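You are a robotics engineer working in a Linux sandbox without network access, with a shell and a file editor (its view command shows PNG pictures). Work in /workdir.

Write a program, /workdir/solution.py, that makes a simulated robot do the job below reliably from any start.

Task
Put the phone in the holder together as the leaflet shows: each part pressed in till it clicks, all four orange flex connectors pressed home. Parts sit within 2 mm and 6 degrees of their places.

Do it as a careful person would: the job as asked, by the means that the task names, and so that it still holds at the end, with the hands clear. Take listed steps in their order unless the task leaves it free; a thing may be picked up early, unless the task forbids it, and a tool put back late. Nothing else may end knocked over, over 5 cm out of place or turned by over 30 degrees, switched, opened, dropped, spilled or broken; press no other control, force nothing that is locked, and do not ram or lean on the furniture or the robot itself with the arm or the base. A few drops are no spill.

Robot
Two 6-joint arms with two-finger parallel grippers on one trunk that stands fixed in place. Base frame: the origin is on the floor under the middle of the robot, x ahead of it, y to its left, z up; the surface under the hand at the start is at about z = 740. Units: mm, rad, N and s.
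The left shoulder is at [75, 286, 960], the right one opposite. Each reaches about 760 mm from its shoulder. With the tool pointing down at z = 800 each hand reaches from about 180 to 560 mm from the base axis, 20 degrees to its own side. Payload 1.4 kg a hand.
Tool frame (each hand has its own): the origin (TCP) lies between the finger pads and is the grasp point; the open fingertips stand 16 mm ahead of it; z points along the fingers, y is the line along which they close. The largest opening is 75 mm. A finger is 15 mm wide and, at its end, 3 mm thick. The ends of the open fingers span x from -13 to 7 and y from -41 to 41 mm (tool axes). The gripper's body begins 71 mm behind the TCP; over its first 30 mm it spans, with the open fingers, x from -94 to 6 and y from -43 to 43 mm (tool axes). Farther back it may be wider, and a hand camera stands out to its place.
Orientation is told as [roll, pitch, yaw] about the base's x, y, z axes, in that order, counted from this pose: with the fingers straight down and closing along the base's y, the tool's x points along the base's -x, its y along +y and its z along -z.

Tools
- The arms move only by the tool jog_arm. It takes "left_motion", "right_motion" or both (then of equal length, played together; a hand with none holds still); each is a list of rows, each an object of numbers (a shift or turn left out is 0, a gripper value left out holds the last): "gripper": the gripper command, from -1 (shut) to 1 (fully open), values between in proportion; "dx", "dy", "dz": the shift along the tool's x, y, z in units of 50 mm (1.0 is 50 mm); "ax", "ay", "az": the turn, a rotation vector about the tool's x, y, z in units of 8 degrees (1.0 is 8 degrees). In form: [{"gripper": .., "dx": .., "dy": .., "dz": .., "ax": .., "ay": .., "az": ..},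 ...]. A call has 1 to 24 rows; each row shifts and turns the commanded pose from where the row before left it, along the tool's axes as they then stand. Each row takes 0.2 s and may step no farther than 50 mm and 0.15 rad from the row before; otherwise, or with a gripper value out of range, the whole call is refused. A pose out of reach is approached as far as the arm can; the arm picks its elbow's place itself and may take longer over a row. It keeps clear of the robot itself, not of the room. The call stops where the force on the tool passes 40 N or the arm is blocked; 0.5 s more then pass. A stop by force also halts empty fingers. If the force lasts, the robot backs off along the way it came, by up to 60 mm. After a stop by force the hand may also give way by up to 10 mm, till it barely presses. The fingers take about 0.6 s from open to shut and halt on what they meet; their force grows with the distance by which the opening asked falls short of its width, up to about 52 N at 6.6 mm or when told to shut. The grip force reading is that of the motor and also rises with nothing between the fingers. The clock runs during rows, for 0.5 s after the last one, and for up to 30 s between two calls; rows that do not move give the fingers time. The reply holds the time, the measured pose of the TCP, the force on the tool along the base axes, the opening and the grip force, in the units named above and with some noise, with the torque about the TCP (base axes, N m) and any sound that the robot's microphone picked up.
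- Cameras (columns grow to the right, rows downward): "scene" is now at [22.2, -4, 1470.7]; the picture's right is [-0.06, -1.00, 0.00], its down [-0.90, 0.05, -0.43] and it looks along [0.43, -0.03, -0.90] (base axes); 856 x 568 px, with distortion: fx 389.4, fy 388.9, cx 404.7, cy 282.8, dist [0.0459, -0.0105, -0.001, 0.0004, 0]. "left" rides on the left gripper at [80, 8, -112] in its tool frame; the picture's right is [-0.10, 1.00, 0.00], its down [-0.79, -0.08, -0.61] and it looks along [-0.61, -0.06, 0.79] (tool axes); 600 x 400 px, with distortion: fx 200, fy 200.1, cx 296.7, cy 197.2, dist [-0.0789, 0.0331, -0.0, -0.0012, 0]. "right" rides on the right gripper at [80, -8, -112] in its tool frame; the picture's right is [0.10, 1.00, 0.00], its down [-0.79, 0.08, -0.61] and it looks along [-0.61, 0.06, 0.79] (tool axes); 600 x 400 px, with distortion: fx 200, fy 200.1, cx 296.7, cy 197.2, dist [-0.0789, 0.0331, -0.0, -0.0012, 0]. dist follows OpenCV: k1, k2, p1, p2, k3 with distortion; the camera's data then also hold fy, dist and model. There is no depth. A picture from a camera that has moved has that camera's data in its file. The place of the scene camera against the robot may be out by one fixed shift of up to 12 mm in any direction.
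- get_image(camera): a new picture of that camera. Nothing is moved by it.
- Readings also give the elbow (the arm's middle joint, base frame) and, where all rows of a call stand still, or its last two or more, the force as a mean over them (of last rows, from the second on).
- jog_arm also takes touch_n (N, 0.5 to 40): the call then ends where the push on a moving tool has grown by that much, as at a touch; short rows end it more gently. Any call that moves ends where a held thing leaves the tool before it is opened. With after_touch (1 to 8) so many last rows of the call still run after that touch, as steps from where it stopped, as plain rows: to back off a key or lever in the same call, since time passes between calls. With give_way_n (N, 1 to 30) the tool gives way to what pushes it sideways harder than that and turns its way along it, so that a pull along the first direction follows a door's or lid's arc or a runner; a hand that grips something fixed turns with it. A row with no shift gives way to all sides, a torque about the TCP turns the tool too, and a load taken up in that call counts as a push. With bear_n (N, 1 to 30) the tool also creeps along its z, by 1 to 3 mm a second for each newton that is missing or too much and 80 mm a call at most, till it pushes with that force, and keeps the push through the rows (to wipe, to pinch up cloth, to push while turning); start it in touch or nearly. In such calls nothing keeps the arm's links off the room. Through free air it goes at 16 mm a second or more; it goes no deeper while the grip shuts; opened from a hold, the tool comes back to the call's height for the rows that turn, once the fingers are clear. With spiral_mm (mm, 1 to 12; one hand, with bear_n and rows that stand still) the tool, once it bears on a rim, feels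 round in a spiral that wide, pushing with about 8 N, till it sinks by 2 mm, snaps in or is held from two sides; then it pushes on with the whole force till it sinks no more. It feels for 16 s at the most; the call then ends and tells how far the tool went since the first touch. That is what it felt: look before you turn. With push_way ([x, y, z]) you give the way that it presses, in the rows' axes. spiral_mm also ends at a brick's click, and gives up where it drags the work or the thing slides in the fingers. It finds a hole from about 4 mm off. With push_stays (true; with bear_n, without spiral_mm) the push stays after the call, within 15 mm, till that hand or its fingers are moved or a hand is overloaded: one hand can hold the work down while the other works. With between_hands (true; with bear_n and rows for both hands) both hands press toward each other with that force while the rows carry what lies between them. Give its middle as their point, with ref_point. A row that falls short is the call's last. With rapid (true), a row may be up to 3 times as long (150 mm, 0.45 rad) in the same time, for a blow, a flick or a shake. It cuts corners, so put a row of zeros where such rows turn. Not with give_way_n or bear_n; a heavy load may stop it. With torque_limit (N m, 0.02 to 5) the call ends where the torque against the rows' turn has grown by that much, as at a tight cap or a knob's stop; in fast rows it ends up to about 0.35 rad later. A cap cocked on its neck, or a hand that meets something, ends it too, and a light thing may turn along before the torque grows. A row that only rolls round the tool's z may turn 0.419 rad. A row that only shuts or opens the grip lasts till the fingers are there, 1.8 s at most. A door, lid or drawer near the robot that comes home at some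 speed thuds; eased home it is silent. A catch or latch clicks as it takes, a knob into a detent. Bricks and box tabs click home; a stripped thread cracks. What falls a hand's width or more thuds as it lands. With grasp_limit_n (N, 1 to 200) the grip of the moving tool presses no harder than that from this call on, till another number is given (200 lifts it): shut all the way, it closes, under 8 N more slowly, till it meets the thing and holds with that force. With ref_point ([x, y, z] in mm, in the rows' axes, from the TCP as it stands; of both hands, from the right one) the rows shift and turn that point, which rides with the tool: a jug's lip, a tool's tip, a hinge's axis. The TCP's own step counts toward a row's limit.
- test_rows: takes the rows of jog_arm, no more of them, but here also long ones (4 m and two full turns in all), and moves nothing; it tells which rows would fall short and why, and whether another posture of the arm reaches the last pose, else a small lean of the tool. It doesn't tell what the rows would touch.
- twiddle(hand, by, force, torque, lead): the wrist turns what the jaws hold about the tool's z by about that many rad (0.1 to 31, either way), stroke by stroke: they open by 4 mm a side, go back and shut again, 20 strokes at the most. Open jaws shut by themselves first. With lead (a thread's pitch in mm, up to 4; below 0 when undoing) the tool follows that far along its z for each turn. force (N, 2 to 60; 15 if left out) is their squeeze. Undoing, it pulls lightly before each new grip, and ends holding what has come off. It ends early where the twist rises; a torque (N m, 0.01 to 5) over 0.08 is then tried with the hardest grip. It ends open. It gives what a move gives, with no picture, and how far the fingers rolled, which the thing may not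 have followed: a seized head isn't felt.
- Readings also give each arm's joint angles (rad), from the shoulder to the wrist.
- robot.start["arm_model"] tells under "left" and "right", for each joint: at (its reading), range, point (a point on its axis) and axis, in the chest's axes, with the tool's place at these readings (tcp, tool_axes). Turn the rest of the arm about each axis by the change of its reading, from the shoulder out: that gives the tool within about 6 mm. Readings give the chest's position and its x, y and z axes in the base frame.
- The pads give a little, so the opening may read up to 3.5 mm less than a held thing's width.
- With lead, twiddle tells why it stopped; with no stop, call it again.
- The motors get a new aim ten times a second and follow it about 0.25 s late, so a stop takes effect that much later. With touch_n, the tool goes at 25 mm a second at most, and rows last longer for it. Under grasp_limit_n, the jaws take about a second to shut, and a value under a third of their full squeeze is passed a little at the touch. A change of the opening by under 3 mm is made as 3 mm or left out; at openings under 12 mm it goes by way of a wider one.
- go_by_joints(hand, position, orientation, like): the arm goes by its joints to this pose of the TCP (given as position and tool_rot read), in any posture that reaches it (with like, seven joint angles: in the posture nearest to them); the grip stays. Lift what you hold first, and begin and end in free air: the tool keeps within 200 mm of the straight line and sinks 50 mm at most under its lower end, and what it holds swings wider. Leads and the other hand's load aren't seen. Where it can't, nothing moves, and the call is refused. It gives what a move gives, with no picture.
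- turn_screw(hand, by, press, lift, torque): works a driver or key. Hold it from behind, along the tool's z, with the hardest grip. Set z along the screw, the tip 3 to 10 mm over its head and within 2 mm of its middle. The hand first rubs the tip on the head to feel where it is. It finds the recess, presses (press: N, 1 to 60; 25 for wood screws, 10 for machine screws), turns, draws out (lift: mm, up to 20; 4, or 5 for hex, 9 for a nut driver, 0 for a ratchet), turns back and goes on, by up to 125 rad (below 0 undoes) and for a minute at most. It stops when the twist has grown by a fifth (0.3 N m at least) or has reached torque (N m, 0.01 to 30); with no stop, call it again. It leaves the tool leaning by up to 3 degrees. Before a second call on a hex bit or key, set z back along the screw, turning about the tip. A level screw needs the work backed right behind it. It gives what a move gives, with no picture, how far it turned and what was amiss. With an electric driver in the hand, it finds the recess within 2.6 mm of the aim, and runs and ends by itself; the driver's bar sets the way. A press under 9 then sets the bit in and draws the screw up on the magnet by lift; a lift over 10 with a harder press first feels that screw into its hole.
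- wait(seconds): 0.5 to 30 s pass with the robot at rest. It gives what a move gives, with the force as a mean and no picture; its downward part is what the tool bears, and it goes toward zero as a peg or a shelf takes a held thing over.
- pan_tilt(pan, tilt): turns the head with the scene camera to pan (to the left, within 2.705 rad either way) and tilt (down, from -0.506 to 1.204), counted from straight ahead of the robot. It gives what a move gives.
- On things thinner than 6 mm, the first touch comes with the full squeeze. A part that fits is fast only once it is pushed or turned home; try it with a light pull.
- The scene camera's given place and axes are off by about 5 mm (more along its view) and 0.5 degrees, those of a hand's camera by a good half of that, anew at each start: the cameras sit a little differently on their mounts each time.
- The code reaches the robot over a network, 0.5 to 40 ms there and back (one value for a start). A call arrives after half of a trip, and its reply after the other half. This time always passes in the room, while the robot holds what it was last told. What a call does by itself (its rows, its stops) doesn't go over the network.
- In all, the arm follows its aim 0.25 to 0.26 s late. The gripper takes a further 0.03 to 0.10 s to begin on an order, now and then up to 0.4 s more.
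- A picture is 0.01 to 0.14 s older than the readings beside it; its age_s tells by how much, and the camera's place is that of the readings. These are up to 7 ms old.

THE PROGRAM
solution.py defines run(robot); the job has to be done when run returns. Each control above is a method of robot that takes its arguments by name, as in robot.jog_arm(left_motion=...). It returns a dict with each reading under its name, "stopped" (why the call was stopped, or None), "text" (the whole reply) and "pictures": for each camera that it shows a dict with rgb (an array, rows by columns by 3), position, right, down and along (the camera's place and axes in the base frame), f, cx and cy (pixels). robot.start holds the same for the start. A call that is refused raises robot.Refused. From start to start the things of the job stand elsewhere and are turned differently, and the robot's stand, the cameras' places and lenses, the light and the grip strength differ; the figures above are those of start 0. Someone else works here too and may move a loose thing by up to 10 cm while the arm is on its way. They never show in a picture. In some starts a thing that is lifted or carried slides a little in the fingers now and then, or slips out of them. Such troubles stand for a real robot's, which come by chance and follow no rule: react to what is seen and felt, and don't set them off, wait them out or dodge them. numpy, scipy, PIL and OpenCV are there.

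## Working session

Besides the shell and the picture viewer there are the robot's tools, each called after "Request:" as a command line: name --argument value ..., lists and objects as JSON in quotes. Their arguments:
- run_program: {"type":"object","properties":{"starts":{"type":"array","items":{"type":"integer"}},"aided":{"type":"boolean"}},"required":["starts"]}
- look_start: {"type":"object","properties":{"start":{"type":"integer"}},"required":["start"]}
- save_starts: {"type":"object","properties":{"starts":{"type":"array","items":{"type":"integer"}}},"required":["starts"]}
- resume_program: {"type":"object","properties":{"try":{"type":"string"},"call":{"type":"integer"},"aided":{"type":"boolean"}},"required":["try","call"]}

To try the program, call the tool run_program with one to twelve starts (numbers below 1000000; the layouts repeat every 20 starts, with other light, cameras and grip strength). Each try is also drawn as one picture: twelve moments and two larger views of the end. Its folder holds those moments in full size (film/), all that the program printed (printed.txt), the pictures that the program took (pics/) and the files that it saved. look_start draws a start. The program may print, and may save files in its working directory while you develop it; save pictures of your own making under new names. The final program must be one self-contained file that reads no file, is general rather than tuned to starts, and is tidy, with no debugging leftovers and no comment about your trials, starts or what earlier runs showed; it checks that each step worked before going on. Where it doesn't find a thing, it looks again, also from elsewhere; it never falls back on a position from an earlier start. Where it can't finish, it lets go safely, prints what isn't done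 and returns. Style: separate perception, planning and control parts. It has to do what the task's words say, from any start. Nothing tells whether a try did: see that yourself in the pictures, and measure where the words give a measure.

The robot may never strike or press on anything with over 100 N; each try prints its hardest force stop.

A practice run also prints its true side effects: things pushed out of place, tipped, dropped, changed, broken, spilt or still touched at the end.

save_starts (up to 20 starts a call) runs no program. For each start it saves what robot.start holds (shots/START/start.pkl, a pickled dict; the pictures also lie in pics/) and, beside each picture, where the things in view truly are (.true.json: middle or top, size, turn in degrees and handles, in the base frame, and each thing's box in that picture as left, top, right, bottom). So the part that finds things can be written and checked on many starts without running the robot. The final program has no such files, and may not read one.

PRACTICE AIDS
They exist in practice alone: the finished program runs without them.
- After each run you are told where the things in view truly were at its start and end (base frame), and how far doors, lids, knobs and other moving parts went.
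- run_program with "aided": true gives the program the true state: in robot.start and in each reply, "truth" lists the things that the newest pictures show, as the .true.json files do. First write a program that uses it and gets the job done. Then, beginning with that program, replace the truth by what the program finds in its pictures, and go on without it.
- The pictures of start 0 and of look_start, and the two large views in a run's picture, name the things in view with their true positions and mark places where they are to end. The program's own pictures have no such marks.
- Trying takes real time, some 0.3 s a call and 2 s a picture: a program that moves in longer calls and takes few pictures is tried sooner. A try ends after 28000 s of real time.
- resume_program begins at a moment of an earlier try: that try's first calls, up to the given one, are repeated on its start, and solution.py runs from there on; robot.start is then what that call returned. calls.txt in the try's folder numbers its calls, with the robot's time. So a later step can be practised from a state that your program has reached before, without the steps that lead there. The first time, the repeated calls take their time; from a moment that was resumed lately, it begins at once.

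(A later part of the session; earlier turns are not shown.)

Request:
run_program --starts '[300,301,302,303,304,305,306,307,308,309,310,311]' --aided true

```text
start 300: the program ran to its end; ended at 740 s after 461 calls; force stops 0; side effects: none; picture: runs/033_start300/film.png
truly, at the start (base frame, mm): earpiece middle [257.0, 204.0, 745.0], turned -101.0 degrees; light sensor middle [261.0, 275.0, 752.0], turned -85.0 degrees; logic board middle [421.0, 174.0, 751.0], turned -96.0 degrees; copper shield middle [356.0, 181.0, 744.0], turned -82.0 degrees; tin shield middle [291.0, 254.0, 744.0], turned -88.0 degrees; main camera middle [327.0, 268.0, 745.0], turned -74.0 degrees; wide-angle camera middle [364.0, 225.0, 752.0], turned -95.0 degrees; port board middle [264.0, -165.0, 752.0], turned -79.0 degrees; brass shield middle [316.0, -283.0, 744.0], turned -73.0 degrees; vibration motor middle [264.0, -287.0, 752.0], turned -90.0 degrees; loudspeaker middle [355.0, -206.0, 745.0], turned -116.0 degrees; earphone jack middle [279.0, -236.0, 745.0], turned -69.0 degrees; pouch battery middle [418.0, -183.0, 752.0], turned -87.0 degrees; camera cover middle [423.0, 274.0, 750.0], turned -91.0 degrees; speaker cover middle [418.0, -287.0, 750.0], turned -94.0 degrees; display connector middle [381.0, 28.0, 765.0], turned to 120.0 degrees (shut 0.0, open 125.0)
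truly, at the end (base frame, mm): logic board middle [376.0, 52.0, 758.0], turned -90.0 degrees; main camera middle [355.0, 62.0, 760.0], turned -89.0 degrees; wide-angle camera middle [354.0, 43.0, 760.0], turned -90.0 degrees; pouch battery middle [376.0, -9.0, 759.0], turned -90.0 degrees; camera cover middle [376.0, 56.0, 761.0], turned -90.0 degrees; speaker cover middle [376.0, -65.0, 761.0], turned -90.0 degrees; round cell middle [258.0, -530.0, 752.0], turned -90.0 degrees; round cell middle [307.0, -530.0, 752.0], turned 90.0 degrees; round cell middle [357.0, -530.0, 752.0], turned -90.0 degrees; contact plate middle [438.0, -525.0, 752.0], turned -90.0 degrees; round cell middle [258.0, -630.0, 752.0], turned 90.0 degrees; round cell middle [307.0, -630.0, 752.0], turned -90.0 degrees; round cell middle [357.0, -630.0, 752.0], turned 90.0 degrees; contact plate middle [438.0, -580.0, 752.0], turned -90.0 degrees; contact plate middle [438.0, -635.0, 752.0], turned -90.0 degrees; phone frame middle [376.0, 0.0, 757.0], turned -90.0 degrees
truly, parts that move: display connector turns from 0 (shut) to 125 (open) degrees: 120 at the start, -0 to 120 on the way, -0 at the end; fingerprint connector turns from 0 (shut) to 125 (open) degrees: 120 at the start, -0 to 120 on the way, -0 at the end; pouch battery connector turns from 0 (shut) to 125 (open) degrees: -0 at the start, -0 to -0 on the way, -0 at the end
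482 c285 p54 put loudspea [-0.3 -0.5 0] [-1.7 -0.8 -1] 0.90 T[-1.5 -0.4 1.3] y-1 t0/0 1
531 c322 p59 flap display  1.0 T?
740 c461 p76 FINAL unseen []
done 16 4 clock 740 calls 461 pics 77 real 1244 cpu 75

start 301: the program ran to its end; ended at 1418 s after 790 calls; force stops 1, the hardest at 40 N; side effects: none; picture: runs/033_start301/film.png
truly, at the start (base frame, mm): earpiece middle [408.0, 322.0, 745.0], turned -94.0 degrees; light sensor middle [411.0, 375.0, 752.0], turned -85.0 degrees; logic board middle [571.0, 270.0, 751.0], turned -94.0 degrees; copper shield middle [449.0, 283.0, 744.0], turned -90.0 degrees; tin shield middle [488.0, 344.0, 744.0], turned -77.0 degrees; main camera middle [510.0, 294.0, 745.0], turned -62.0 degrees; wide-angle camera middle [514.0, 325.0, 752.0], turned -95.0 degrees; port board middle [414.0, -88.0, 745.0], turned -80.0 degrees; brass shield middle [489.0, -65.0, 744.0], turned -125.0 degrees; vibration motor middle [414.0, -187.0, 752.0], turned -90.0 degrees; loudspeaker middle [487.0, -104.0, 745.0], turned -77.0 degrees; earphone jack middle [415.0, -141.0, 745.0], turned -104.0 degrees; pouch battery middle [568.0, -83.0, 752.0], turned -87.0 degrees; camera cover middle [572.0, 379.0, 750.0], turned -89.0 degrees; speaker cover middle [568.0, -187.0, 750.0], turned -94.0 degrees; round cell middle [408.0, -430.0, 752.0], turned -90.0 degrees
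truly, at the end (base frame, mm): logic board middle [526.0, 152.0, 758.0], turned -90.0 degrees; main camera middle [505.0, 162.0, 760.0], turned -90.0 degrees; wide-angle camera middle [504.0, 143.0, 760.0], turned -90.0 degrees; pouch battery middle [526.0, 91.0, 759.0], turned -90.0 degrees; camera cover middle [526.0, 156.0, 761.0], turned -90.0 degrees; speaker cover middle [527.0, 34.0, 761.0], turned -90.0 degrees; round cell middle [408.0, -430.0, 752.0], turned -90.0 degrees; round cell middle [457.0, -430.0, 752.0], turned 90.0 degrees; round cell middle [408.0, -530.0, 752.0], turned 90.0 degrees; round cell middle [507.0, -430.0, 752.0], turned -90.0 degrees; round cell middle [457.0, -530.0, 752.0], turned -90.0 degrees; round cell middle [507.0, -530.0, 752.0], turned 90.0 degrees; contact plate middle [588.0, -425.0, 752.0], turned -90.0 degrees; phone frame middle [526.0, 100.0, 757.0], turned -90.0 degrees; contact plate middle [588.0, -480.0, 752.0], turned -90.0 degrees
truly, parts that move: pouch battery connector turns from 0 (shut) to 125 (open) degrees: 95 at the start, 95 to 95 on the way, 95 at the end; port connector turns from 0 (shut) to 125 (open) degrees: 120 at the start, 120 to 120 on the way, 120 at the end; fingerprint connector turns from 0 (shut) to 125 (open) degrees: -0 at the start, -0 to -0 on the way, -0 at the end
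opped in row 11 (left hand): the held thing left the tool; the commanded pose is now the measured one
244 c128 p30 search logic board ['logic'] [7.7 83.2 19.2] T[0.3 -0.5 0.6] y-0 t11/11
622 c319 p62 >> stopped in row 6 (left hand): the force on the tool passed its limit at 40 N (the readings are from after the stop); the commanded pose is now t
622 c319 p62 TROUBLE the left arm stopped: stopped in row 6 (left hand): the force on the tool passed its limit at 40 N (the readings are from after the stop); 
639 c328 p65 search vibration motor ['vibra'] [-98.7 -265.8 3] T[-0.3 -0.2 0.5] y-21 t0/0
768 c395 p74 press earphone False [3.7 -1.1 22.2] [27.1 -72 26.8] [-8.2 4.5 -10.3] l 0.46 n 8
979 c516 p91 >> stopped in row 18 (left hand): the held thing left the tool; the commanded pose is now the measured one
979 c516 p91 TROUBLE the left arm stopped: stopped in row 18 (left hand): the held thing left the tool; the commanded pose is now the measured one
993 c525 p94 search pouch battery ['pouch'] [-78.7 26.3 10.4] T[0.2 -0.3 0.2] y1 t13/13
1143 c610 p105 put speaker  [-0.2 -0.3 0] [1.8 -1.9 -0.2] 0.85 T[2 -2 0.5] y0 t0/0 1
1166 c631 p107 put speaker  [0 0 -0.2] [2.3 -1.5 -0] 0.83 T[3 -1 -0.5] y0 t1/0 1
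1166 c631 p107 drag speaker cover 21
1180 c638 p108 TROUBLE the fingers missed the speaker cover
1200 c647 p111 search speaker cover ['speak'] [3.9 -67.3 21] T[-0.9 0.3 -0.5] y0 t0/0
1234 c674 p113 put speaker  [0 0 0.9] [1.5 -1.9 1] 0.82 T[2 -2 -0.5] y1 t0/0 1
1234 c674 p113 drag speaker cover 27
1234 c674 p113 TROUBLE no way was found to grip the speaker cover and bring it to its seat
1245 c682 p116 search speaker cover ['speak'] [1.7 -66.9 20.9] T[0.3 -0.1 -0.4] y-0 t0/0
1273 c704 p118 put speaker  [0 0 1.1] [1.7 -1.5 0.2] 0.83 T[1 -1 -0.5] y0 t0/0 1
1273 c704 p118 drag speaker cover 22
1273 c704 p118 TROUBLE no way was found to grip the speaker cover and bring it to its seat
1285 c712 p121 search speaker cover ['speak'] [1.2 -66.5 21.3] T[-0.2 0.5 -0.8] y-0 t0/0
1319 c730 p122 press speaker  False [0.7 -0.1 24.6] [9.1 -67.2 28.2] [-4.5 4.2 -11.2] l 0.31 n 11
1322 c733 p123 put speaker  [1.2 -1.5 0.1] [1.4 -1.5 0.2] 0.86 T[2 -1 -0.5] y0 t0/0 1
1340 c747 p124 press speaker  False [2.4 -1.5 25.9] [7.7 -69.5 29.8] [-5.2 3.1 -13.8] l 0.30 n 10
1344 c750 p125 put speaker  [1.4 -1.5 0.2] [1.6 -1.5 0] 0.82 T[2 -1 -0.5] y0 t0/0 1
1418 c790 p130 FINAL unseen [] vibra [0.6 0.3 0.6] y-22 t0 earph [0.4 0.2 0.1] y3 t0
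done 16 4 clock 1418 calls 790 pics 131 real 2316 cpu 191

start 302: the program ran to its end; ended at 837 s after 500 calls; force stops 0; side effects: none; picture: runs/033_start302/film.png
truly, at the start (base frame, mm): selfie camera middle [261.0, 155.0, 752.0], turned -82.0 degrees; earpiece middle [318.0, 277.0, 745.0], turned -111.0 degrees; light sensor middle [261.0, 275.0, 752.0], turned -85.0 degrees; logic board middle [421.0, 174.0, 751.0], turned -96.0 degrees; copper shield middle [351.0, 162.0, 744.0], turned -63.0 degrees; tin shield middle [317.0, 233.0, 749.0], turned -117.0 degrees; main camera middle [350.0, 272.0, 745.0], turned -61.0 degrees; wide-angle camera middle [364.0, 225.0, 752.0], turned -95.0 degrees; port board middle [266.0, -189.0, 745.0], turned -86.0 degrees; brass shield middle [303.0, -275.0, 744.0], turned -105.0 degrees; vibration motor middle [264.0, -287.0, 752.0], turned -90.0 degrees; loudspeaker middle [355.0, -215.0, 745.0], turned -102.0 degrees; earphone jack middle [351.0, -271.0, 745.0], turned -86.0 degrees; pouch battery middle [413.0, -186.0, 752.0], turned -87.0 degrees; camera cover middle [414.0, 278.0, 750.0], turned -86.0 degrees; speaker cover middle [422.0, -283.0, 750.0], turned -92.0 degrees
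truly, at the end (base frame, mm): logic board middle [376.0, 52.0, 758.0], turned -90.0 degrees; main camera middle [356.0, 62.0, 760.0], turned -90.0 degrees; wide-angle camera middle [354.0, 43.0, 760.0], turned -90.0 degrees; pouch battery middle [376.0, -8.0, 759.0], turned -90.0 degrees; camera cover middle [376.0, 57.0, 761.0], turned -90.0 degrees; speaker cover middle [376.0, -65.0, 761.0], turned -90.0 degrees; round cell middle [258.0, -530.0, 752.0], turned -90.0 degrees; round cell middle [307.0, -530.0, 752.0], turned 90.0 degrees; round cell middle [357.0, -530.0, 752.0], turned -90.0 degrees; contact plate middle [438.0, -525.0, 752.0], turned -90.0 degrees; round cell middle [258.0, -630.0, 752.0], turned 90.0 degrees; round cell middle [307.0, -630.0, 752.0], turned -90.0 degrees; round cell middle [357.0, -630.0, 752.0], turned 90.0 degrees; contact plate middle [438.0, -580.0, 752.0], turned -90.0 degrees; contact plate middle [438.0, -635.0, 752.0], turned -90.0 degrees; phone frame middle [376.0, 0.0, 757.0], turned -90.0 degrees
truly, parts that move: pouch battery connector turns from 0 (shut) to 125 (open) degrees: -0 at the start, -0 to -0 on the way, -0 at the end; display connector turns from 0 (shut) to 125 (open) degrees: -0 at the start, -0 to -0 on the way, -0 at the end; fingerprint connector turns from 0 (shut) to 125 (open) degrees: -0 at the start, -0 to -0 on the way, -0 at the end
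193 c113 p25 put logic bo [0.6 -0.3 0] [2.3 -0.2 -0.6] 0.78 T[2 -0.4 1.9] y0 t1/0 1
210 c128 p26 drag logic board 15
735 c443 p74 >> stopped in row 4 (right hand): the held thing left the tool; the commanded pose is now the measured one
735 c443 p74 TROUBLE the right arm stopped: stopped in row 4 (right hand): the held thing left the tool; the commanded pose is now the measured one
747 c451 p77 search speaker cover ['speak'] [46.1 -282.5 9.9] T[-0.1 -0.5 -0.4] y0 t2/0
837 c500 p83 FINAL unseen []
done 16 4 clock 837 calls 500 pics 84 real 1376 cpu 102

start 303: the program ran to its end; ended at 811 s after 479 calls; force stops 0; side effects: none; picture: runs/033_start303/film.png
truly, at the start (base frame, mm): earpiece middle [259.0, 287.0, 745.0], turned -76.0 degrees; light sensor middle [261.0, 375.0, 752.0], turned -85.0 degrees; logic board middle [417.0, 270.0, 751.0], turned -99.0 degrees; copper shield middle [308.0, 276.0, 744.0], turned -71.0 degrees; tin shield middle [311.0, 376.0, 744.0], turned -83.0 degrees; main camera middle [447.0, 322.0, 745.0], turned -83.0 degrees; wide-angle camera middle [364.0, 325.0, 752.0], turned -95.0 degrees; port board middle [270.0, -64.0, 752.0], turned -84.0 degrees; brass shield middle [310.0, -93.0, 744.0], turned -119.0 degrees; vibration motor middle [264.0, -187.0, 752.0], turned -90.0 degrees; loudspeaker middle [356.0, -104.0, 745.0], turned -92.0 degrees; earphone jack middle [266.0, -114.0, 745.0], turned -79.0 degrees; pouch battery middle [418.0, -83.0, 752.0], turned -87.0 degrees; camera cover middle [420.0, 375.0, 750.0], turned -84.0 degrees; speaker cover middle [331.0, -188.0, 744.0], turned -95.0 degrees; display connector middle [381.0, 128.0, 765.0], turned to 120.0 degrees (shut 0.0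, open 125.0)
truly, at the end (base frame, mm): logic board middle [376.0, 151.0, 758.0], turned -90.0 degrees; main camera middle [356.0, 161.0, 760.0], turned -90.0 degrees; wide-angle camera middle [354.0, 142.0, 760.0], turned -90.0 degrees; pouch battery middle [376.0, 91.0, 759.0], turned -90.0 degrees; camera cover middle [376.0, 156.0, 761.0], turned -89.0 degrees; speaker cover middle [376.0, 35.0, 761.0], turned -90.0 degrees; round cell middle [258.0, -430.0, 752.0], turned -90.0 degrees; round cell middle [307.0, -430.0, 752.0], turned 90.0 degrees; round cell middle [357.0, -430.0, 752.0], turned -90.0 degrees; round cell middle [258.0, -530.0, 752.0], turned 90.0 degrees; round cell middle [307.0, -530.0, 752.0], turned -90.0 degrees; round cell middle [357.0, -530.0, 752.0], turned 90.0 degrees; contact plate middle [438.0, -425.0, 752.0], turned -90.0 degrees; contact plate middle [438.0, -480.0, 752.0], turned -90.0 degrees; phone frame middle [376.0, 100.0, 757.0], turned -90.0 degrees; contact plate middle [438.0, -535.0, 752.0], turned -90.0 degrees
truly, parts that move: display connector turns from 0 (shut) to 125 (open) degrees: 120 at the start, -0 to 120 on the way, -0 at the end; pouch battery connector turns from 0 (shut) to 125 (open) degrees: 95 at the start, -0 to 95 on the way, -0 at the end; port connector turns from 0 (shut) to 125 (open) degrees: 120 at the start, 120 to 120 on the way, 120 at the end; fingerprint connector turns from 0 (shut) to 125 (open) degrees: -0 at the start, -0 to -0 on the way, -0 at the end
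390 c217 p41 >> stopped in row 9 (right hand): the held thing left the tool; the commanded pose is now the measured one
390 c217 p41 TROUBLE the right arm stopped: stopped in row 9 (right hand): the held thing left the tool; the commanded pose is now the measured one
400 c224 p44 search port board ['port '] [-62.6 -191.1 5] T[-0.4 0.1 0.2] y0 t0/0
811 c479 p77 FINAL unseen []
done 16 4 clock 811 calls 479 pics 78 real 1396 cpu 82

start 304: the program ran to its end; ended at 931 s after 525 calls; force stops 0; side effects: none; picture: runs/033_start304/film.png
truly, at the start (base frame, mm): earpiece middle [446.0, 214.0, 745.0], turned -120.0 degrees; light sensor middle [361.0, 225.0, 752.0], turned -85.0 degrees; logic board middle [515.0, 121.0, 751.0], turned -98.0 degrees; copper shield middle [403.0, 110.0, 749.0], turned -82.0 degrees; tin shield middle [438.0, 141.0, 744.0], turned -84.0 degrees; main camera middle [502.0, 171.0, 745.0], turned -65.0 degrees; port board middle [364.0, -223.0, 752.0], turned -80.0 degrees; brass shield middle [368.0, -306.0, 744.0], turned -129.0 degrees; vibration motor middle [364.0, -337.0, 752.0], turned -90.0 degrees; loudspeaker middle [407.0, -234.0, 745.0], turned -80.0 degrees; earphone jack middle [420.0, -321.0, 745.0], turned -67.0 degrees; pouch battery middle [518.0, -233.0, 752.0], turned -87.0 degrees; camera cover middle [528.0, 230.0, 750.0], turned -87.0 degrees; speaker cover middle [518.0, -337.0, 750.0], turned -94.0 degrees; phone frame middle [476.0, -50.0, 757.0], turned -90.0 degrees; display connector middle [480.0, -22.0, 765.0], turned to 120.0 degrees (shut 0.0, open 125.0)
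truly, at the end (base frame, mm): logic board middle [476.0, 2.0, 758.0], turned -89.0 degrees; main camera middle [455.0, 11.0, 760.0], turned -90.0 degrees; wide-angle camera middle [454.0, -7.0, 760.0], turned -89.0 degrees; pouch battery middle [476.0, -59.0, 759.0], turned -90.0 degrees; camera cover middle [476.0, 6.0, 761.0], turned -90.0 degrees; speaker cover middle [476.0, -115.0, 761.0], turned -90.0 degrees; round cell middle [358.0, -580.0, 752.0], turned -90.0 degrees; round cell middle [407.0, -580.0, 752.0], turned 90.0 degrees; round cell middle [457.0, -580.0, 752.0], turned -90.0 degrees; round cell middle [358.0, -680.0, 752.0], turned 90.0 degrees; phone frame middle [476.0, -50.0, 757.0], turned -90.0 degrees; round cell middle [407.0, -680.0, 752.0], turned -90.0 degrees; contact plate middle [538.0, -575.0, 752.0], turned -90.0 degrees
truly, parts that move: display connector turns from 0 (shut) to 125 (open) degrees: 120 at the start, 120 to 120 on the way, 120 at the end; fingerprint connector turns from 0 (shut) to 125 (open) degrees: 120 at the start, 120 to 120 on the way, 120 at the end; pouch battery connector turns from 0 (shut) to 125 (open) degrees: 95 at the start, 95 to 95 on the way, 95 at the end; port connector turns from 0 (shut) to 125 (open) degrees: 120 at the start, -0 to 120 on the way, -0 at the end
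471 c249 p48 GONE port board T[-0.5 -0.9 2.7] y2 t31/27
471 c249 p48 TROUBLE the port board is no longer where it was
492 c258 p51 search port board ['port '] [-111.6 -171.7 9] T[-0.3 -0.5 1.4] y2 t31/27
931 c525 p87 FINAL unseen []
done 16 4 clock 931 calls 525 pics 88 real 1575 cpu 133

start 305: the program ran to its end; ended at 898 s after 524 calls; force stops 1, the hardest at 40 N; side effects: none; picture: runs/033_start305/film.png
truly, at the start (base frame, mm): earpiece middle [351.0, 382.0, 745.0], turned -110.0 degrees; light sensor middle [311.0, 375.0, 752.0], turned -85.0 degrees; logic board middle [466.0, 265.0, 751.0], turned -95.0 degrees; copper shield middle [339.0, 285.0, 744.0], turned -101.0 degrees; tin shield middle [403.0, 258.0, 744.0], turned -82.0 degrees; main camera middle [397.0, 356.0, 745.0], turned -78.0 degrees; wide-angle camera middle [414.0, 325.0, 752.0], turned -95.0 degrees; port board middle [313.0, -93.0, 745.0], turned -82.0 degrees; brass shield middle [372.0, -174.0, 744.0], turned -81.0 degrees; vibration motor middle [314.0, -187.0, 752.0], turned -90.0 degrees; loudspeaker middle [406.0, -87.0, 745.0], turned -106.0 degrees; earphone jack middle [358.0, -123.0, 745.0], turned -81.0 degrees; pouch battery middle [469.0, -89.0, 752.0], turned -92.0 degrees; camera cover middle [483.0, 371.0, 750.0], turned -83.0 degrees; speaker cover middle [468.0, -187.0, 750.0], turned -94.0 degrees; display connector middle [431.0, 128.0, 765.0], turned to 120.0 degrees (shut 0.0, open 125.0)
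truly, at the end (base frame, mm): logic board middle [426.0, 152.0, 758.0], turned -90.0 degrees; main camera middle [405.0, 162.0, 760.0], turned -89.0 degrees; wide-angle camera middle [404.0, 143.0, 760.0], turned -89.0 degrees; pouch battery middle [426.0, 91.0, 759.0], turned -90.0 degrees; camera cover middle [426.0, 156.0, 761.0], turned -90.0 degrees; speaker cover middle [426.0, 35.0, 761.0], turned -90.0 degrees; round cell middle [308.0, -430.0, 752.0], turned -90.0 degrees; round cell middle [357.0, -430.0, 752.0], turned 90.0 degrees; round cell middle [407.0, -430.0, 752.0], turned -90.0 degrees; round cell middle [308.0, -530.0, 752.0], turned 90.0 degrees; round cell middle [357.0, -530.0, 752.0], turned -90.0 degrees; round cell middle [407.0, -530.0, 752.0], turned 90.0 degrees; contact plate middle [488.0, -425.0, 752.0], turned -90.0 degrees; contact plate middle [488.0, -480.0, 752.0], turned -90.0 degrees; phone frame middle [426.0, 100.0, 757.0], turned -90.0 degrees; contact plate middle [488.0, -535.0, 752.0], turned -90.0 degrees
truly, parts that move: display connector turns from 0 (shut) to 125 (open) degrees: 120 at the start, 120 to 120 on the way, 120 at the end; fingerprint connector turns from 0 (shut) to 125 (open) degrees: 120 at the start, -0 to 120 on the way, -0 at the end
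115 c61 p18 GONE selfie camera T[-164.5 -24.9 -1.9] y24 t0/0
115 c61 p18 TROUBLE the selfie camera is no longer where it was
128 c69 p21 search selfie camera ['selfi'] [-114.9 154.8 9.9] T[-0.1 0.2 0.5] y-4 t0/0
179 c99 p25 >> stopped in row 1 (left hand): the force on the tool passed its limit at 40 N (the readings are from after the stop); the commanded pose is now th
179 c99 p25 TROUBLE the left arm stopped: stopped in row 1 (left hand): the force on the tool passed its limit at 40 N (the readings are from after the stop); t
191 c107 p28 search earpiece ['earpi'] [-73.3 282.1 3] T[0.3 -0.1 0.5] y-1 t0/0
324 c186 p41 put copper s [-0.5 0.1 0] [-0.2 -0.2 5.7] 0.96 T[-0.4 0 1.9] y5 t0/0 1
898 c524 p92 FINAL unseen [] brass [0.1 0.9 0.9] y-3 t0
done 16 4 clock 898 calls 524 pics 93 real 1500 cpu 102

start 306: the program ran to its end; ended at 873 s after 499 calls; force stops 0; side effects: none; picture: runs/033_start306/film.png
truly, at the start (base frame, mm): earpiece middle [264.0, 396.0, 745.0], turned -96.0 degrees; light sensor middle [261.0, 425.0, 752.0], turned -85.0 degrees; logic board middle [421.0, 320.0, 751.0], turned -94.0 degrees; copper shield middle [312.0, 304.0, 751.0], turned -83.0 degrees; tin shield middle [331.0, 423.0, 744.0], turned -83.0 degrees; main camera middle [355.0, 318.0, 745.0], turned -89.0 degrees; wide-angle camera middle [364.0, 375.0, 752.0], turned -95.0 degrees; port board middle [264.0, -13.0, 752.0], turned -85.0 degrees; brass shield middle [306.0, -59.0, 744.0], turned -95.0 degrees; vibration motor middle [264.0, -137.0, 752.0], turned -90.0 degrees; loudspeaker middle [360.0, -50.0, 745.0], turned -104.0 degrees; earphone jack middle [346.0, -134.0, 745.0], turned -82.0 degrees; pouch battery middle [418.0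, -33.0, 752.0], turned -87.0 degrees; camera cover middle [434.0, 425.0, 750.0], turned -90.0 degrees; speaker cover middle [418.0, -137.0, 750.0], turned -94.0 degrees; display connector middle [381.0, 178.0, 765.0], turned to 120.0 degrees (shut 0.0, open 125.0)
truly, at the end (base frame, mm): logic board middle [376.0, 202.0, 758.0], turned -89.0 degrees; main camera middle [355.0, 211.0, 760.0], turned -89.0 degrees; wide-angle camera middle [354.0, 193.0, 760.0], turned -89.0 degrees; pouch battery middle [376.0, 141.0, 759.0], turned -90.0 degrees; camera cover middle [376.0, 206.0, 761.0], turned -89.0 degrees; speaker cover middle [376.0, 85.0, 761.0], turned -90.0 degrees; round cell middle [258.0, -380.0, 752.0], turned -90.0 degrees; round cell middle [307.0, -380.0, 752.0], turned 90.0 degrees; round cell middle [258.0, -480.0, 752.0], turned 90.0 degrees; round cell middle [357.0, -380.0, 752.0], turned -90.0 degrees; round cell middle [307.0, -480.0, 752.0], turned -90.0 degrees; round cell middle [357.0, -480.0, 752.0], turned 90.0 degrees; contact plate middle [438.0, -375.0, 752.0], turned -90.0 degrees; phone frame middle [376.0, 150.0, 757.0], turned -90.0 degrees; contact plate middle [438.0, -430.0, 752.0], turned -90.0 degrees; contact plate middle [438.0, -485.0, 752.0], turned -90.0 degrees
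truly, parts that move: display connector turns from 0 (shut) to 125 (open) degrees: 120 at the start, -0 to 120 on the way, -0 at the end; pouch battery connector turns from 0 (shut) to 125 (open) degrees: 95 at the start, -0 to 95 on the way, -0 at the end; port connector turns from 0 (shut) to 125 (open) degrees: 120 at the start, -0 to 120 on the way, -0 at the end; fingerprint connector turns from 0 (shut) to 125 (open) degrees: -0 at the start, -0 to -0 on the way, -0 at the end
123 c64 p16 GONE selfie camera T[-92.9 -12.3 3] y-0 t0/0
123 c64 p16 TROUBLE the selfie camera is no longer where it was
135 c72 p19 search selfie camera ['selfi'] [-115 155 9.9] T[0 0 0.5] y-5 t0/0
873 c499 p79 FINAL unseen [] brass [-0.1 1.3 0.9] y1 t0
done 16 4 clock 873 calls 499 pics 80 real 1537 cpu 107

start 307: the program ran to its end; ended at 780 s after 471 calls; force stops 0; side effects: none; picture: runs/033_start307/film.png
truly, at the start (base frame, mm): earpiece middle [307.0, 243.0, 745.0], turned -98.0 degrees; light sensor middle [311.0, 325.0, 752.0], turned -85.0 degrees; logic board middle [472.0, 219.0, 751.0], turned -85.0 degrees; copper shield middle [411.0, 217.0, 744.0], turned -77.0 degrees; tin shield middle [314.0, 294.0, 744.0], turned -75.0 degrees; main camera middle [359.0, 322.0, 745.0], turned -97.0 degrees; wide-angle camera middle [414.0, 275.0, 752.0], turned -95.0 degrees; port board middle [327.0, -114.0, 750.0], turned -84.0 degrees; brass shield middle [370.0, -100.0, 744.0], turned -94.0 degrees; vibration motor middle [314.0, -237.0, 752.0], turned -90.0 degrees; loudspeaker middle [406.0, -135.0, 745.0], turned -99.0 degrees; earphone jack middle [384.0, -225.0, 745.0], turned -94.0 degrees; pouch battery middle [468.0, -133.0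, 752.0], turned -87.0 degrees; camera cover middle [473.0, 323.0, 750.0], turned -91.0 degrees; speaker cover middle [468.0, -237.0, 750.0], turned -94.0 degrees; phone frame middle [426.0, 50.0, 757.0], turned -90.0 degrees
truly, at the end (base frame, mm): logic board middle [426.0, 102.0, 758.0], turned -89.0 degrees; main camera middle [406.0, 111.0, 760.0], turned -89.0 degrees; wide-angle camera middle [404.0, 93.0, 760.0], turned -88.0 degrees; pouch battery middle [426.0, 41.0, 759.0], turned -90.0 degrees; camera cover middle [426.0, 106.0, 761.0], turned -90.0 degrees; speaker cover middle [426.0, -15.0, 761.0], turned -90.0 degrees; round cell middle [308.0, -480.0, 752.0], turned -90.0 degrees; round cell middle [357.0, -480.0, 752.0], turned 90.0 degrees; round cell middle [407.0, -480.0, 752.0], turned -90.0 degrees; round cell middle [308.0, -580.0, 752.0], turned 90.0 degrees; round cell middle [357.0, -580.0, 752.0], turned -90.0 degrees; contact plate middle [488.0, -475.0, 752.0], turned -90.0 degrees; round cell middle [407.0, -580.0, 752.0], turned 90.0 degrees; contact plate middle [488.0, -530.0, 752.0], turned -90.0 degrees; phone frame middle [426.0, 50.0, 757.0], turned -90.0 degrees; contact plate middle [488.0, -585.0, 752.0], turned -90.0 degrees
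truly, parts that move: pouch battery connector turns from 0 (shut) to 125 (open) degrees: -0 at the start, -0 to -0 on the way, -0 at the end; display connector turns from 0 (shut) to 125 (open) degrees: -0 at the start, -0 to -0 on the way, -0 at the end; fingerprint connector turns from 0 (shut) to 125 (open) degrees: -0 at the start, -0 to -0 on the way, -0 at the end
780 c471 p79 FINAL unseen []
done 16 4 clock 780 calls 471 pics 80 real 1287 cpu 84

start 308: the program ran to its end; ended at 865 s after 498 calls; force stops 0; side effects: none; picture: runs/033_start308/film.png
truly, at the start (base frame, mm): earpiece middle [300.0, 358.0, 745.0], turned -103.0 degrees; light sensor middle [261.0, 375.0, 752.0], turned -85.0 degrees; logic board middle [421.0, 270.0, 751.0], turned -94.0 degrees; copper shield middle [364.0, 294.0, 744.0], turned -89.0 degrees; tin shield middle [296.0, 321.0, 744.0], turned -87.0 degrees; main camera middle [254.0, 284.0, 745.0], turned -80.0 degrees; wide-angle camera middle [364.0, 325.0, 752.0], turned -95.0 degrees; port board middle [264.0, -63.0, 752.0], turned -85.0 degrees; brass shield middle [269.0, -118.0, 744.0], turned -73.0 degrees; vibration motor middle [264.0, -187.0, 752.0], turned -90.0 degrees; loudspeaker middle [332.0, -66.0, 749.0], turned -84.0 degrees; earphone jack middle [335.0, -135.0, 745.0], turned -85.0 degrees; pouch battery middle [418.0, -83.0, 752.0], turned -87.0 degrees; camera cover middle [415.0, 378.0, 750.0], turned -81.0 degrees; speaker cover middle [418.0, -187.0, 750.0], turned -94.0 degrees; display connector middle [380.0, 128.0, 765.0], turned to 120.0 degrees (shut 0.0, open 125.0)
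truly, at the end (base frame, mm): logic board middle [376.0, 152.0, 758.0], turned -90.0 degrees; main camera middle [356.0, 162.0, 760.0], turned -90.0 degrees; wide-angle camera middle [354.0, 143.0, 760.0], turned -89.0 degrees; pouch battery middle [376.0, 91.0, 759.0], turned -90.0 degrees; camera cover middle [376.0, 156.0, 761.0], turned -90.0 degrees; speaker cover middle [376.0, 35.0, 761.0], turned -90.0 degrees; round cell middle [258.0, -430.0, 752.0], turned -90.0 degrees; round cell middle [308.0, -430.0, 752.0], turned 90.0 degrees; round cell middle [358.0, -430.0, 752.0], turned -90.0 degrees; round cell middle [258.0, -530.0, 752.0], turned 90.0 degrees; round cell middle [308.0, -530.0, 752.0], turned -90.0 degrees; contact plate middle [438.0, -425.0, 752.0], turned -90.0 degrees; round cell middle [358.0, -530.0, 752.0], turned 90.0 degrees; contact plate middle [438.0, -480.0, 752.0], turned -90.0 degrees; phone frame middle [376.0, 100.0, 757.0], turned -90.0 degrees; contact plate middle [438.0, -535.0, 752.0], turned -90.0 degrees
truly, parts that move: display connector turns from 0 (shut) to 125 (open) degrees: 120 at the start, -0 to 120 on the way, -0 at the end; fingerprint connector turns from 0 (shut) to 125 (open) degrees: 120 at the start, -0 to 120 on the way, -0 at the end; pouch battery connector turns from 0 (shut) to 125 (open) degrees: 95 at the start, -0 to 95 on the way, -0 at the end; port connector turns from 0 (shut) to 125 (open) degrees: 120 at the start, -0 to 120 on the way, -0 at the end
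865 c498 p79 FINAL unseen [] vibra [0.6 0.3 0.6] y4 t0
done 16 4 clock 865 calls 498 pics 80 real 1425 cpu 86

start 309: the program ran to its end; ended at 1103 s after 617 calls; force stops 1, the hardest at 40 N; side effects: none; picture: runs/033_start309/film.png
truly, at the start (base frame, mm): earpiece middle [262.0, 188.0, 745.0], turned -115.0 degrees; light sensor middle [261.0, 225.0, 752.0], turned -85.0 degrees; logic board middle [425.0, 122.0, 751.0], turned -93.0 degrees; copper shield middle [364.0, 104.0, 744.0], turned -78.0 degrees; tin shield middle [313.0, 198.0, 744.0], turned -118.0 degrees; main camera middle [342.0, 143.0, 745.0], turned -66.0 degrees; wide-angle camera middle [364.0, 175.0, 752.0], turned -95.0 degrees; port board middle [275.0, -213.0, 751.0], turned -81.0 degrees; brass shield middle [334.0, -331.0, 744.0], turned -117.0 degrees; vibration motor middle [264.0, -337.0, 752.0], turned -90.0 degrees; loudspeaker middle [346.0, -249.0, 745.0], turned -82.0 degrees; earphone jack middle [258.0, -309.0, 745.0], turned -95.0 degrees; pouch battery middle [418.0, -233.0, 752.0], turned -87.0 degrees; camera cover middle [431.0, 229.0, 750.0], turned -90.0 degrees; speaker cover middle [418.0, -337.0, 750.0], turned -94.0 degrees; display connector middle [380.0, -22.0, 765.0], turned to 120.0 degrees (shut 0.0, open 125.0)
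truly, at the end (base frame, mm): logic board middle [376.0, 2.0, 758.0], turned -90.0 degrees; main camera middle [356.0, 12.0, 760.0], turned -89.0 degrees; wide-angle camera middle [354.0, -7.0, 760.0], turned -90.0 degrees; pouch battery middle [376.0, -59.0, 759.0], turned -90.0 degrees; camera cover middle [376.0, 6.0, 761.0], turned -90.0 degrees; speaker cover middle [376.0, -115.0, 761.0], turned -90.0 degrees; round cell middle [258.0, -580.0, 752.0], turned -90.0 degrees; round cell middle [307.0, -580.0, 752.0], turned 90.0 degrees; round cell middle [357.0, -580.0, 752.0], turned -90.0 degrees; contact plate middle [438.0, -575.0, 752.0], turned -90.0 degrees; phone frame middle [376.0, -50.0, 757.0], turned -90.0 degrees; round cell middle [258.0, -680.0, 752.0], turned 90.0 degrees; round cell middle [307.0, -680.0, 752.0], turned -90.0 degrees; contact plate middle [438.0, -630.0, 752.0], turned -90.0 degrees; round cell middle [357.0, -680.0, 752.0], turned 90.0 degrees; contact plate middle [438.0, -685.0, 752.0], turned -90.0 degrees
truly, parts that move: display connector turns from 0 (shut) to 125 (open) degrees: 120 at the start, -0 to 120 on the way, -0 at the end; port connector turns from 0 (shut) to 125 (open) degrees: -0 at the start, -0 to -0 on the way, -0 at the end; pouch battery connector turns from 0 (shut) to 125 (open) degrees: -0 at the start, -0 to -0 on the way, -0 at the end; fingerprint connector turns from 0 (shut) to 125 (open) degrees: -0 at the start, -0 to -0 on the way, -0 at the end
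w the measured one
526 c281 p57 TROUBLE the right arm stopped: stopped in row 5 (right hand): the held thing left the tool; the commanded pose is now the measured one
538 c288 p60 search port board ['port '] [-110.1 -160.6 9.9] T[0.1 -0.4 0.3] y0 t0/0
557 c295 p61 >> stopped in row 5 (right hand): the held thing left the tool; the commanded pose is now the measured one
557 c295 p61 TROUBLE the right arm stopped: stopped in row 5 (right hand): the held thing left the tool; the commanded pose is now the measured one
570 c303 p64 search port board ['port '] [-110.7 -160.2 9.9] T[-0.3 0.2 0.3] y1 t0/0
588 c310 p65 >> stopped in row 5 (right hand): the held thing left the tool; the commanded pose is now the measured one
588 c310 p65 TROUBLE the right arm stopped: stopped in row 5 (right hand): the held thing left the tool; the commanded pose is now the measured one
601 c318 p68 search port board ['port '] [-109.2 -161 9.9] T[0.2 0 0.3] y0 t0/0
618 c324 p69 >> stopped in row 5 (right hand): the held thing left the tool; the commanded pose is now the measured one
618 c324 p69 TROUBLE the right arm stopped: stopped in row 5 (right hand): the held thing left the tool; the commanded pose is now the measured one
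631 c332 p72 search port board ['port '] [-109 -160.2 9.9] T[0 0.2 0.3] y-0 t0/0
650 c339 p73 >> stopped in row 4 (right hand): the force on the tool passed its limit at 40 N (the readings are from after the stop); the commanded pose is now 
650 c339 p73 TROUBLE the right arm stopped: stopped in row 4 (right hand): the force on the tool passed its limit at 40 N (the readings are from after the stop)
664 c348 p76 search port board ['port '] [-108 -160.1 9.9] T[0 0.1 0.3] y1 t0/0
679 c354 p77 >> stopped in row 5 (right hand): the held thing left the tool; the commanded pose is now the measured one
679 c354 p77 TROUBLE the right arm stopped: stopped in row 5 (right hand): the held thing left the tool; the commanded pose is now the measured one
691 c362 p80 search port board ['port '] [-107.6 -158.7 9.9] T[-0.4 -0.3 0.3] y1 t0/0
709 c368 p81 >> stopped in row 5 (right hand): the held thing left the tool; the commanded pose is now the measured one
709 c368 p81 TROUBLE the right arm stopped: stopped in row 5 (right hand): the held thing left the tool; the commanded pose is now the measured one
721 c375 p84 search port board ['port '] [-108.1 -157.9 9.9] T[0.1 -0.1 0.3] y0 t0/0
1102 c617 p116 FINAL unseen []
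done 16 4 clock 1102 calls 617 pics 117 real 1829 cpu 154

start 310: the program ran to its end; ended at 970 s after 547 calls; force stops 0; side effects: none; picture: runs/033_start310/film.png
truly, at the start (base frame, mm): earpiece middle [400.0, 191.0, 745.0], turned -81.0 degrees; logic board middle [522.0, 168.0, 751.0], turned -96.0 degrees; copper shield middle [457.0, 177.0, 744.0], turned -59.0 degrees; tin shield middle [393.0, 268.0, 744.0], turned -85.0 degrees; main camera middle [363.0, 185.0, 745.0], turned -58.0 degrees; port board middle [369.0, -161.0, 752.0], turned -85.0 degrees; brass shield middle [416.0, -291.0, 744.0], turned -116.0 degrees; vibration motor middle [364.0, -287.0, 752.0], turned -90.0 degrees; loudspeaker middle [451.0, -172.0, 745.0], turned -95.0 degrees; pouch battery middle [514.0, -184.0, 752.0], turned -85.0 degrees; camera cover middle [528.0, 280.0, 750.0], turned -87.0 degrees; speaker cover middle [518.0, -287.0, 750.0], turned -94.0 degrees; phone frame middle [476.0, 0.0, 757.0], turned -90.0 degrees; round cell middle [358.0, -530.0, 752.0], turned -90.0 degrees; round cell middle [407.0, -530.0, 752.0], turned 90.0 degrees; round cell middle [457.0, -530.0, 752.0], turned -90.0 degrees
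truly, at the end (base frame, mm): logic board middle [476.0, 52.0, 758.0], turned -90.0 degrees; main camera middle [455.0, 62.0, 760.0], turned -90.0 degrees; wide-angle camera middle [454.0, 43.0, 760.0], turned -91.0 degrees; pouch battery middle [476.0, -9.0, 759.0], turned -90.0 degrees; camera cover middle [476.0, 56.0, 761.0], turned -90.0 degrees; speaker cover middle [476.0, -65.0, 761.0], turned -90.0 degrees; round cell middle [358.0, -530.0, 752.0], turned -90.0 degrees; round cell middle [407.0, -530.0, 752.0], turned 90.0 degrees; round cell middle [457.0, -530.0, 752.0], turned -90.0 degrees; round cell middle [358.0, -630.0, 752.0], turned 90.0 degrees; round cell middle [407.0, -630.0, 752.0], turned -90.0 degrees; contact plate middle [538.0, -525.0, 752.0], turned -90.0 degrees; round cell middle [457.0, -630.0, 752.0], turned 90.0 degrees; contact plate middle [538.0, -580.0, 752.0], turned -90.0 degrees
truly, parts that move: display connector turns from 0 (shut) to 125 (open) degrees: 120 at the start, -0 to 120 on the way, -0 at the end; pouch battery connector turns from 0 (shut) to 125 (open) degrees: 95 at the start, -0 to 95 on the way, -0 at the end; port connector turns from 0 (shut) to 125 (open) degrees: 120 at the start, 120 to 120 on the way, 120 at the end; fingerprint connector turns from 0 (shut) to 125 (open) degrees: -0 at the start, -0 to -0 on the way, -0 at the end
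493 c264 p48 >> stopped in row 8 (right hand): the held thing left the tool; the commanded pose is now the measured one
493 c264 p48 TROUBLE the right arm stopped: stopped in row 8 (right hand): the held thing left the tool; the commanded pose is now the measured one
510 c272 p51 search brass shield ['brass'] [0.4 -65.9 19.3] T[0.6 -0.1 0.7] y0 t0/0
552 c292 p55 put vibratio [-0.4 -0.3 0] [-2.1 -0.5 0] 0.89 T[-1.4 -0.7 1.6] y-5 t1/0 2
629 c336 p63 put earphone [0.2 -0.2 0] [-0.1 -0.3 6] 0.90 T[0.4 -0.8 1.1] y6 t0/0 2
970 c547 p89 FINAL unseen [] vibra [-0.4 0.3 0.6] y11 t0
done 16 4 clock 970 calls 547 pics 90 real 1662 cpu 115

start 311: the program ran to its end; ended at 957 s after 540 calls; force stops 0; side effects: none; picture: runs/033_start311/film.png
truly, at the start (base frame, mm): logic board middle [521.0, 270.0, 751.0], turned -94.0 degrees; copper shield middle [416.0, 260.0, 751.0], turned -61.0 degrees; tin shield middle [438.0, 298.0, 744.0], turned -82.0 degrees; main camera middle [460.0, 389.0, 745.0], turned -58.0 degrees; port board middle [365.0, -56.0, 752.0], turned -83.0 degrees; brass shield middle [430.0, -174.0, 744.0], turned -73.0 degrees; vibration motor middle [364.0, -187.0, 752.0], turned -90.0 degrees; loudspeaker middle [433.0, -78.0, 745.0], turned -104.0 degrees; earphone jack middle [428.0, -124.0, 745.0], turned -80.0 degrees; pouch battery middle [515.0, -88.0, 752.0], turned -88.0 degrees; camera cover middle [528.0, 380.0, 750.0], turned -87.0 degrees; speaker cover middle [518.0, -187.0, 750.0], turned -94.0 degrees; round cell middle [358.0, -430.0, 752.0], turned -90.0 degrees; round cell middle [408.0, -430.0, 752.0], turned 90.0 degrees; round cell middle [358.0, -530.0, 752.0], turned 90.0 degrees; round cell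 middle [408.0, -530.0, 752.0], turned -90.0 degrees
truly, at the end (base frame, mm): logic board middle [476.0, 152.0, 758.0], turned -90.0 degrees; main camera middle [455.0, 162.0, 760.0], turned -90.0 degrees; wide-angle camera middle [454.0, 143.0, 760.0], turned -89.0 degrees; pouch battery middle [476.0, 92.0, 759.0], turned -90.0 degrees; camera cover middle [476.0, 157.0, 761.0], turned -90.0 degrees; speaker cover middle [476.0, 35.0, 761.0], turned -90.0 degrees; round cell middle [358.0, -430.0, 752.0], turned -90.0 degrees; round cell middle [408.0, -430.0, 752.0], turned 90.0 degrees; round cell middle [358.0, -530.0, 752.0], turned 90.0 degrees; round cell middle [458.0, -430.0, 752.0], turned -90.0 degrees; round cell middle [408.0, -530.0, 752.0], turned -90.0 degrees; round cell middle [458.0, -530.0, 752.0], turned 90.0 degrees; contact plate middle [538.0, -425.0, 752.0], turned -90.0 degrees; contact plate middle [538.0, -480.0, 752.0], turned -90.0 degrees; phone frame middle [476.0, 100.0, 757.0], turned -90.0 degrees; contact plate middle [538.0, -535.0, 752.0], turned -90.0 degrees
truly, parts that move: display connector turns from 0 (shut) to 125 (open) degrees: 120 at the start, -0 to 120 on the way, -0 at the end; port connector turns from 0 (shut) to 125 (open) degrees: 120 at the start, 120 to 120 on the way, 120 at the end; pouch battery connector turns from 0 (shut) to 125 (open) degrees: 95 at the start, 95 to 95 on the way, 95 at the end; fingerprint connector turns from 0 (shut) to 125 (open) degrees: 120 at the start, -0 to 120 on the way, -0 at the end
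172 c91 p19 TROUBLE the fingers missed the earpiece
188 c100 p22 search earpiece ['earpi'] [-58.4 280 3] T[0.4 0 0.5] y-0 t0/0
956 c540 p85 FINAL unseen []
done 16 4 clock 956 calls 540 pics 86 real 1558 cpu 125
```

```bash
cd /workdir; grep -n -E "port bo|grip r|TROUBLE" runs/033_start309/notes.txt | sed -n 1,60p | cut -c1-170
```

```text
44:380 c220 p41 search port board ['port ', 'brass', 'vibra', 'earph', 'louds', 'pouch', 'speak'] [-102 -162.6 9.8] T[0.1 -0.4 -0.3] y0 t29/28
45:404 c222 p42 hover port boa [-102 -162.6 9.5] [-0.1 0 -0.3 -0.3] 0.59 T[0.2 -0.5 -0.1] y1 t29/28
46:409 c225 p42 grip r [0.6 0 0.5] 26.9 27.0 lean 0.0 yaw 8.5 n 3
48:423 c233 p44 put port boa [0 0 0] [-0.8 0.4 -0.7] 0.72 T[-1.2 0.9 -0] y0 t0/0 1
49:430 c236 p45 hover port boa [-112.4 -162.3 9.9] [0.2 0.2 -0.3 0.6] 0.67 T[-0.6 0.3 0.3] y0 t0/0
50:435 c239 p45 grip r [0.1 0 -0.4] 26.9 26.0 lean 0.0 yaw 55.1 n 3
52:437 c240 p45 TROUBLE the right arm stopped: stopped in row 5 (right hand): the held thing left the tool; the commanded pose is now the measured one
53:450 c248 p48 search port board ['port '] [-110.5 -163.1 9.9] T[0.5 0.1 0.3] y-0 t0/0
54:461 c250 p49 hover port boa [-110.2 -163.1 9.9] [0.2 0 0 0.2] 0.74 T[0.2 0.1 0.3] y-0 t0/0
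55:466 c253 p49 grip r [-1.1 0 -0.5] 26.9 26.0 lean 0.0 yaw 54.6 n 3
57:468 c254 p49 TROUBLE the right arm stopped: stopped in row 5 (right hand): the held thing left the tool; the commanded pose is now the measured one
58:481 c262 p52 search port board ['port '] [-109.7 -161.9 9.9] T[-0.3 -0.1 0.3] y0 t0/0
59:490 c264 p53 hover port boa [-109.4 -161.9 9.9] [0.3 0.1 0 0.2] 0.74 T[-0.6 -0.1 0.3] y0 t0/0
60:495 c267 p53 grip r [-0.5 0 0.3] 26.9 26.0 lean 0.0 yaw 54.3 n 3
62:498 c268 p53 TROUBLE the right arm stopped: stopped in row 5 (right hand): the held thing left the tool; the commanded pose is now the measured one
63:510 c275 p56 search port board ['port '] [-110.2 -161 9.9] T[0.2 0 0.3] y1 t0/0
64:518 c277 p57 hover port boa [-110 -161 9.9] [0.2 0 0 0.3] 0.71 T[0 0 0.3] y0 t0/0
65:524 c280 p57 grip r [0.2 0 -0.5] 26.9 26.0 lean 0.0 yaw 54.5 n 3
67:526 c281 p57 TROUBLE the right arm stopped: stopped in row 5 (right hand): the held thing left the tool; the commanded pose is now the measured one
68:538 c288 p60 search port board ['port '] [-110.1 -160.6 9.9] T[0.1 -0.4 0.3] y0 t0/0
69:548 c290 p61 hover port boa [-109.8 -160.6 9.9] [0.3 0 0 0.2] 0.71 T[-0.2 -0.4 0.3] y0 t0/0
70:555 c294 p61 grip r [0.4 0 -0.2] 26.9 26.0 lean 0.0 yaw 54.2 n 4
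72:557 c295 p61 TROUBLE the right arm stopped: stopped in row 5 (right hand): the held thing left the tool; the commanded pose is now the measured one
73:570 c303 p64 search port board ['port '] [-110.7 -160.2 9.9] T[-0.3 0.2 0.3] y1 t0/0
74:579 c305 p65 hover port boa [-110.5 -160.2 9.9] [0.2 0.1 0 0.1] 0.75 T[-0.5 0.2 0.3] y1 t0/0
75:587 c309 p65 grip r [0.3 0 -0.2] 26.9 26.0 lean 0.0 yaw 53.8 n 4
77:588 c310 p65 TROUBLE the right arm stopped: stopped in row 5 (right hand): the held thing left the tool; the commanded pose is now the measured one
78:601 c318 p68 search port board ['port '] [-109.2 -161 9.9] T[0.2 0 0.3] y0 t0/0
79:611 c320 p69 hover port boa [-108.9 -161 9.9] [0.3 0 0 -0.1] 0.72 T[-0.1 0 0.3] y0 t0/0
80:616 c323 p69 grip r [-0.6 0 -0.8] 27.0 26.0 lean 0.0 yaw 53.3 n 3
82:618 c324 p69 TROUBLE the right arm stopped: stopped in row 5 (right hand): the held thing left the tool; the commanded pose is now the measured one
83:631 c332 p72 search port board ['port '] [-109 -160.2 9.9] T[0 0.2 0.3] y-0 t0/0
84:642 c334 p73 hover port boa [-108.7 -160.2 9.9] [0.3 0.1 0 -0.1] 0.75 T[-0.3 0.2 0.3] y-0 t0/0
85:649 c338 p73 grip r [-0.3 0 -0.1] 27.0 26.0 lean 0.0 yaw 52.8 n 4
87:650 c339 p73 TROUBLE the right arm stopped: stopped in row 4 (right hand): the force on the tool passed its limit at 40 N (the readings are from after the stop); the c
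88:664 c348 p76 search port board ['port '] [-108 -160.1 9.9] T[0 0.1 0.3] y1 t0/0
89:672 c350 p77 hover port boa [-107.8 -160.1 9.9] [0.2 0 0 0.4] 0.72 T[-0.2 0.1 0.3] y0 t0/0
90:677 c353 p77 grip r [-0.1 0 -0.5] 27.0 26.0 lean 0.0 yaw 52.6 n 3
92:679 c354 p77 TROUBLE the right arm stopped: stopped in row 5 (right hand): the held thing left the tool; the commanded pose is now the measured one
93:691 c362 p80 search port board ['port '] [-107.6 -158.7 9.9] T[-0.4 -0.3 0.3] y1 t0/0
94:701 c364 p81 hover port boa [-107.4 -158.6 9.9] [0.2 0 0 -0.1] 0.72 T[-0.6 -0.4 0.3] y1 t0/0
95:707 c367 p81 grip r [-0.9 0 -1.2] 27.0 26.0 lean 0.0 yaw 51.9 n 3
97:709 c368 p81 TROUBLE the right arm stopped: stopped in row 5 (right hand): the held thing left the tool; the commanded pose is now the measured one
98:721 c375 p84 search port board ['port '] [-108.1 -157.9 9.9] T[0.1 -0.1 0.3] y0 t0/0
99:730 c377 p85 hover port boa [-107.8 -157.8 9.9] [0.3 0.1 0 0] 0.74 T[-0.2 -0.2 0.3] y0 t0/0
100:735 c380 p85 grip r [-0.5 0 0.2] 26.6 26.0 lean 0.0 yaw 51.4 n 3
102:744 c386 p87 put port boa [0.2 0.4 0] [-0.4 0.1 -0.2] 0.82 T[-1 0.9 1.3] y0 t0/0 1
103:751 c391 p87 press port boa True [0.3 0.3 15] [-1 -65 23.2] [-0.6 0.4 -4.1] r 0.01 n 3
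105:766 c399 p88 grip r [0.2 0 0.4] 8.2 9.0 lean 0.0 yaw -26.7 n 4
110:798 c419 p91 grip r [-0.4 0 -0.4] 8.6 9.8 lean 0.2 yaw -0.3 n 3
115:830 c438 p94 grip r [-1.2 0 -0.6] 5.6 6.0 lean 0.0 yaw 83.8 n 3
120:872 c462 p97 grip r [0.1 0 0.3] 22.3 23.0 lean 0.0 yaw 7.0 n 3
131:971 c534 p106 grip r [-0.6 0 0.9] 57.4 58.0 lean 0.0 yaw 92.2 n 4
138:1036 c575 p111 grip r [0.4 0 0.2] 33.6 34.0 lean 0.0 yaw -4.4 n 4
```

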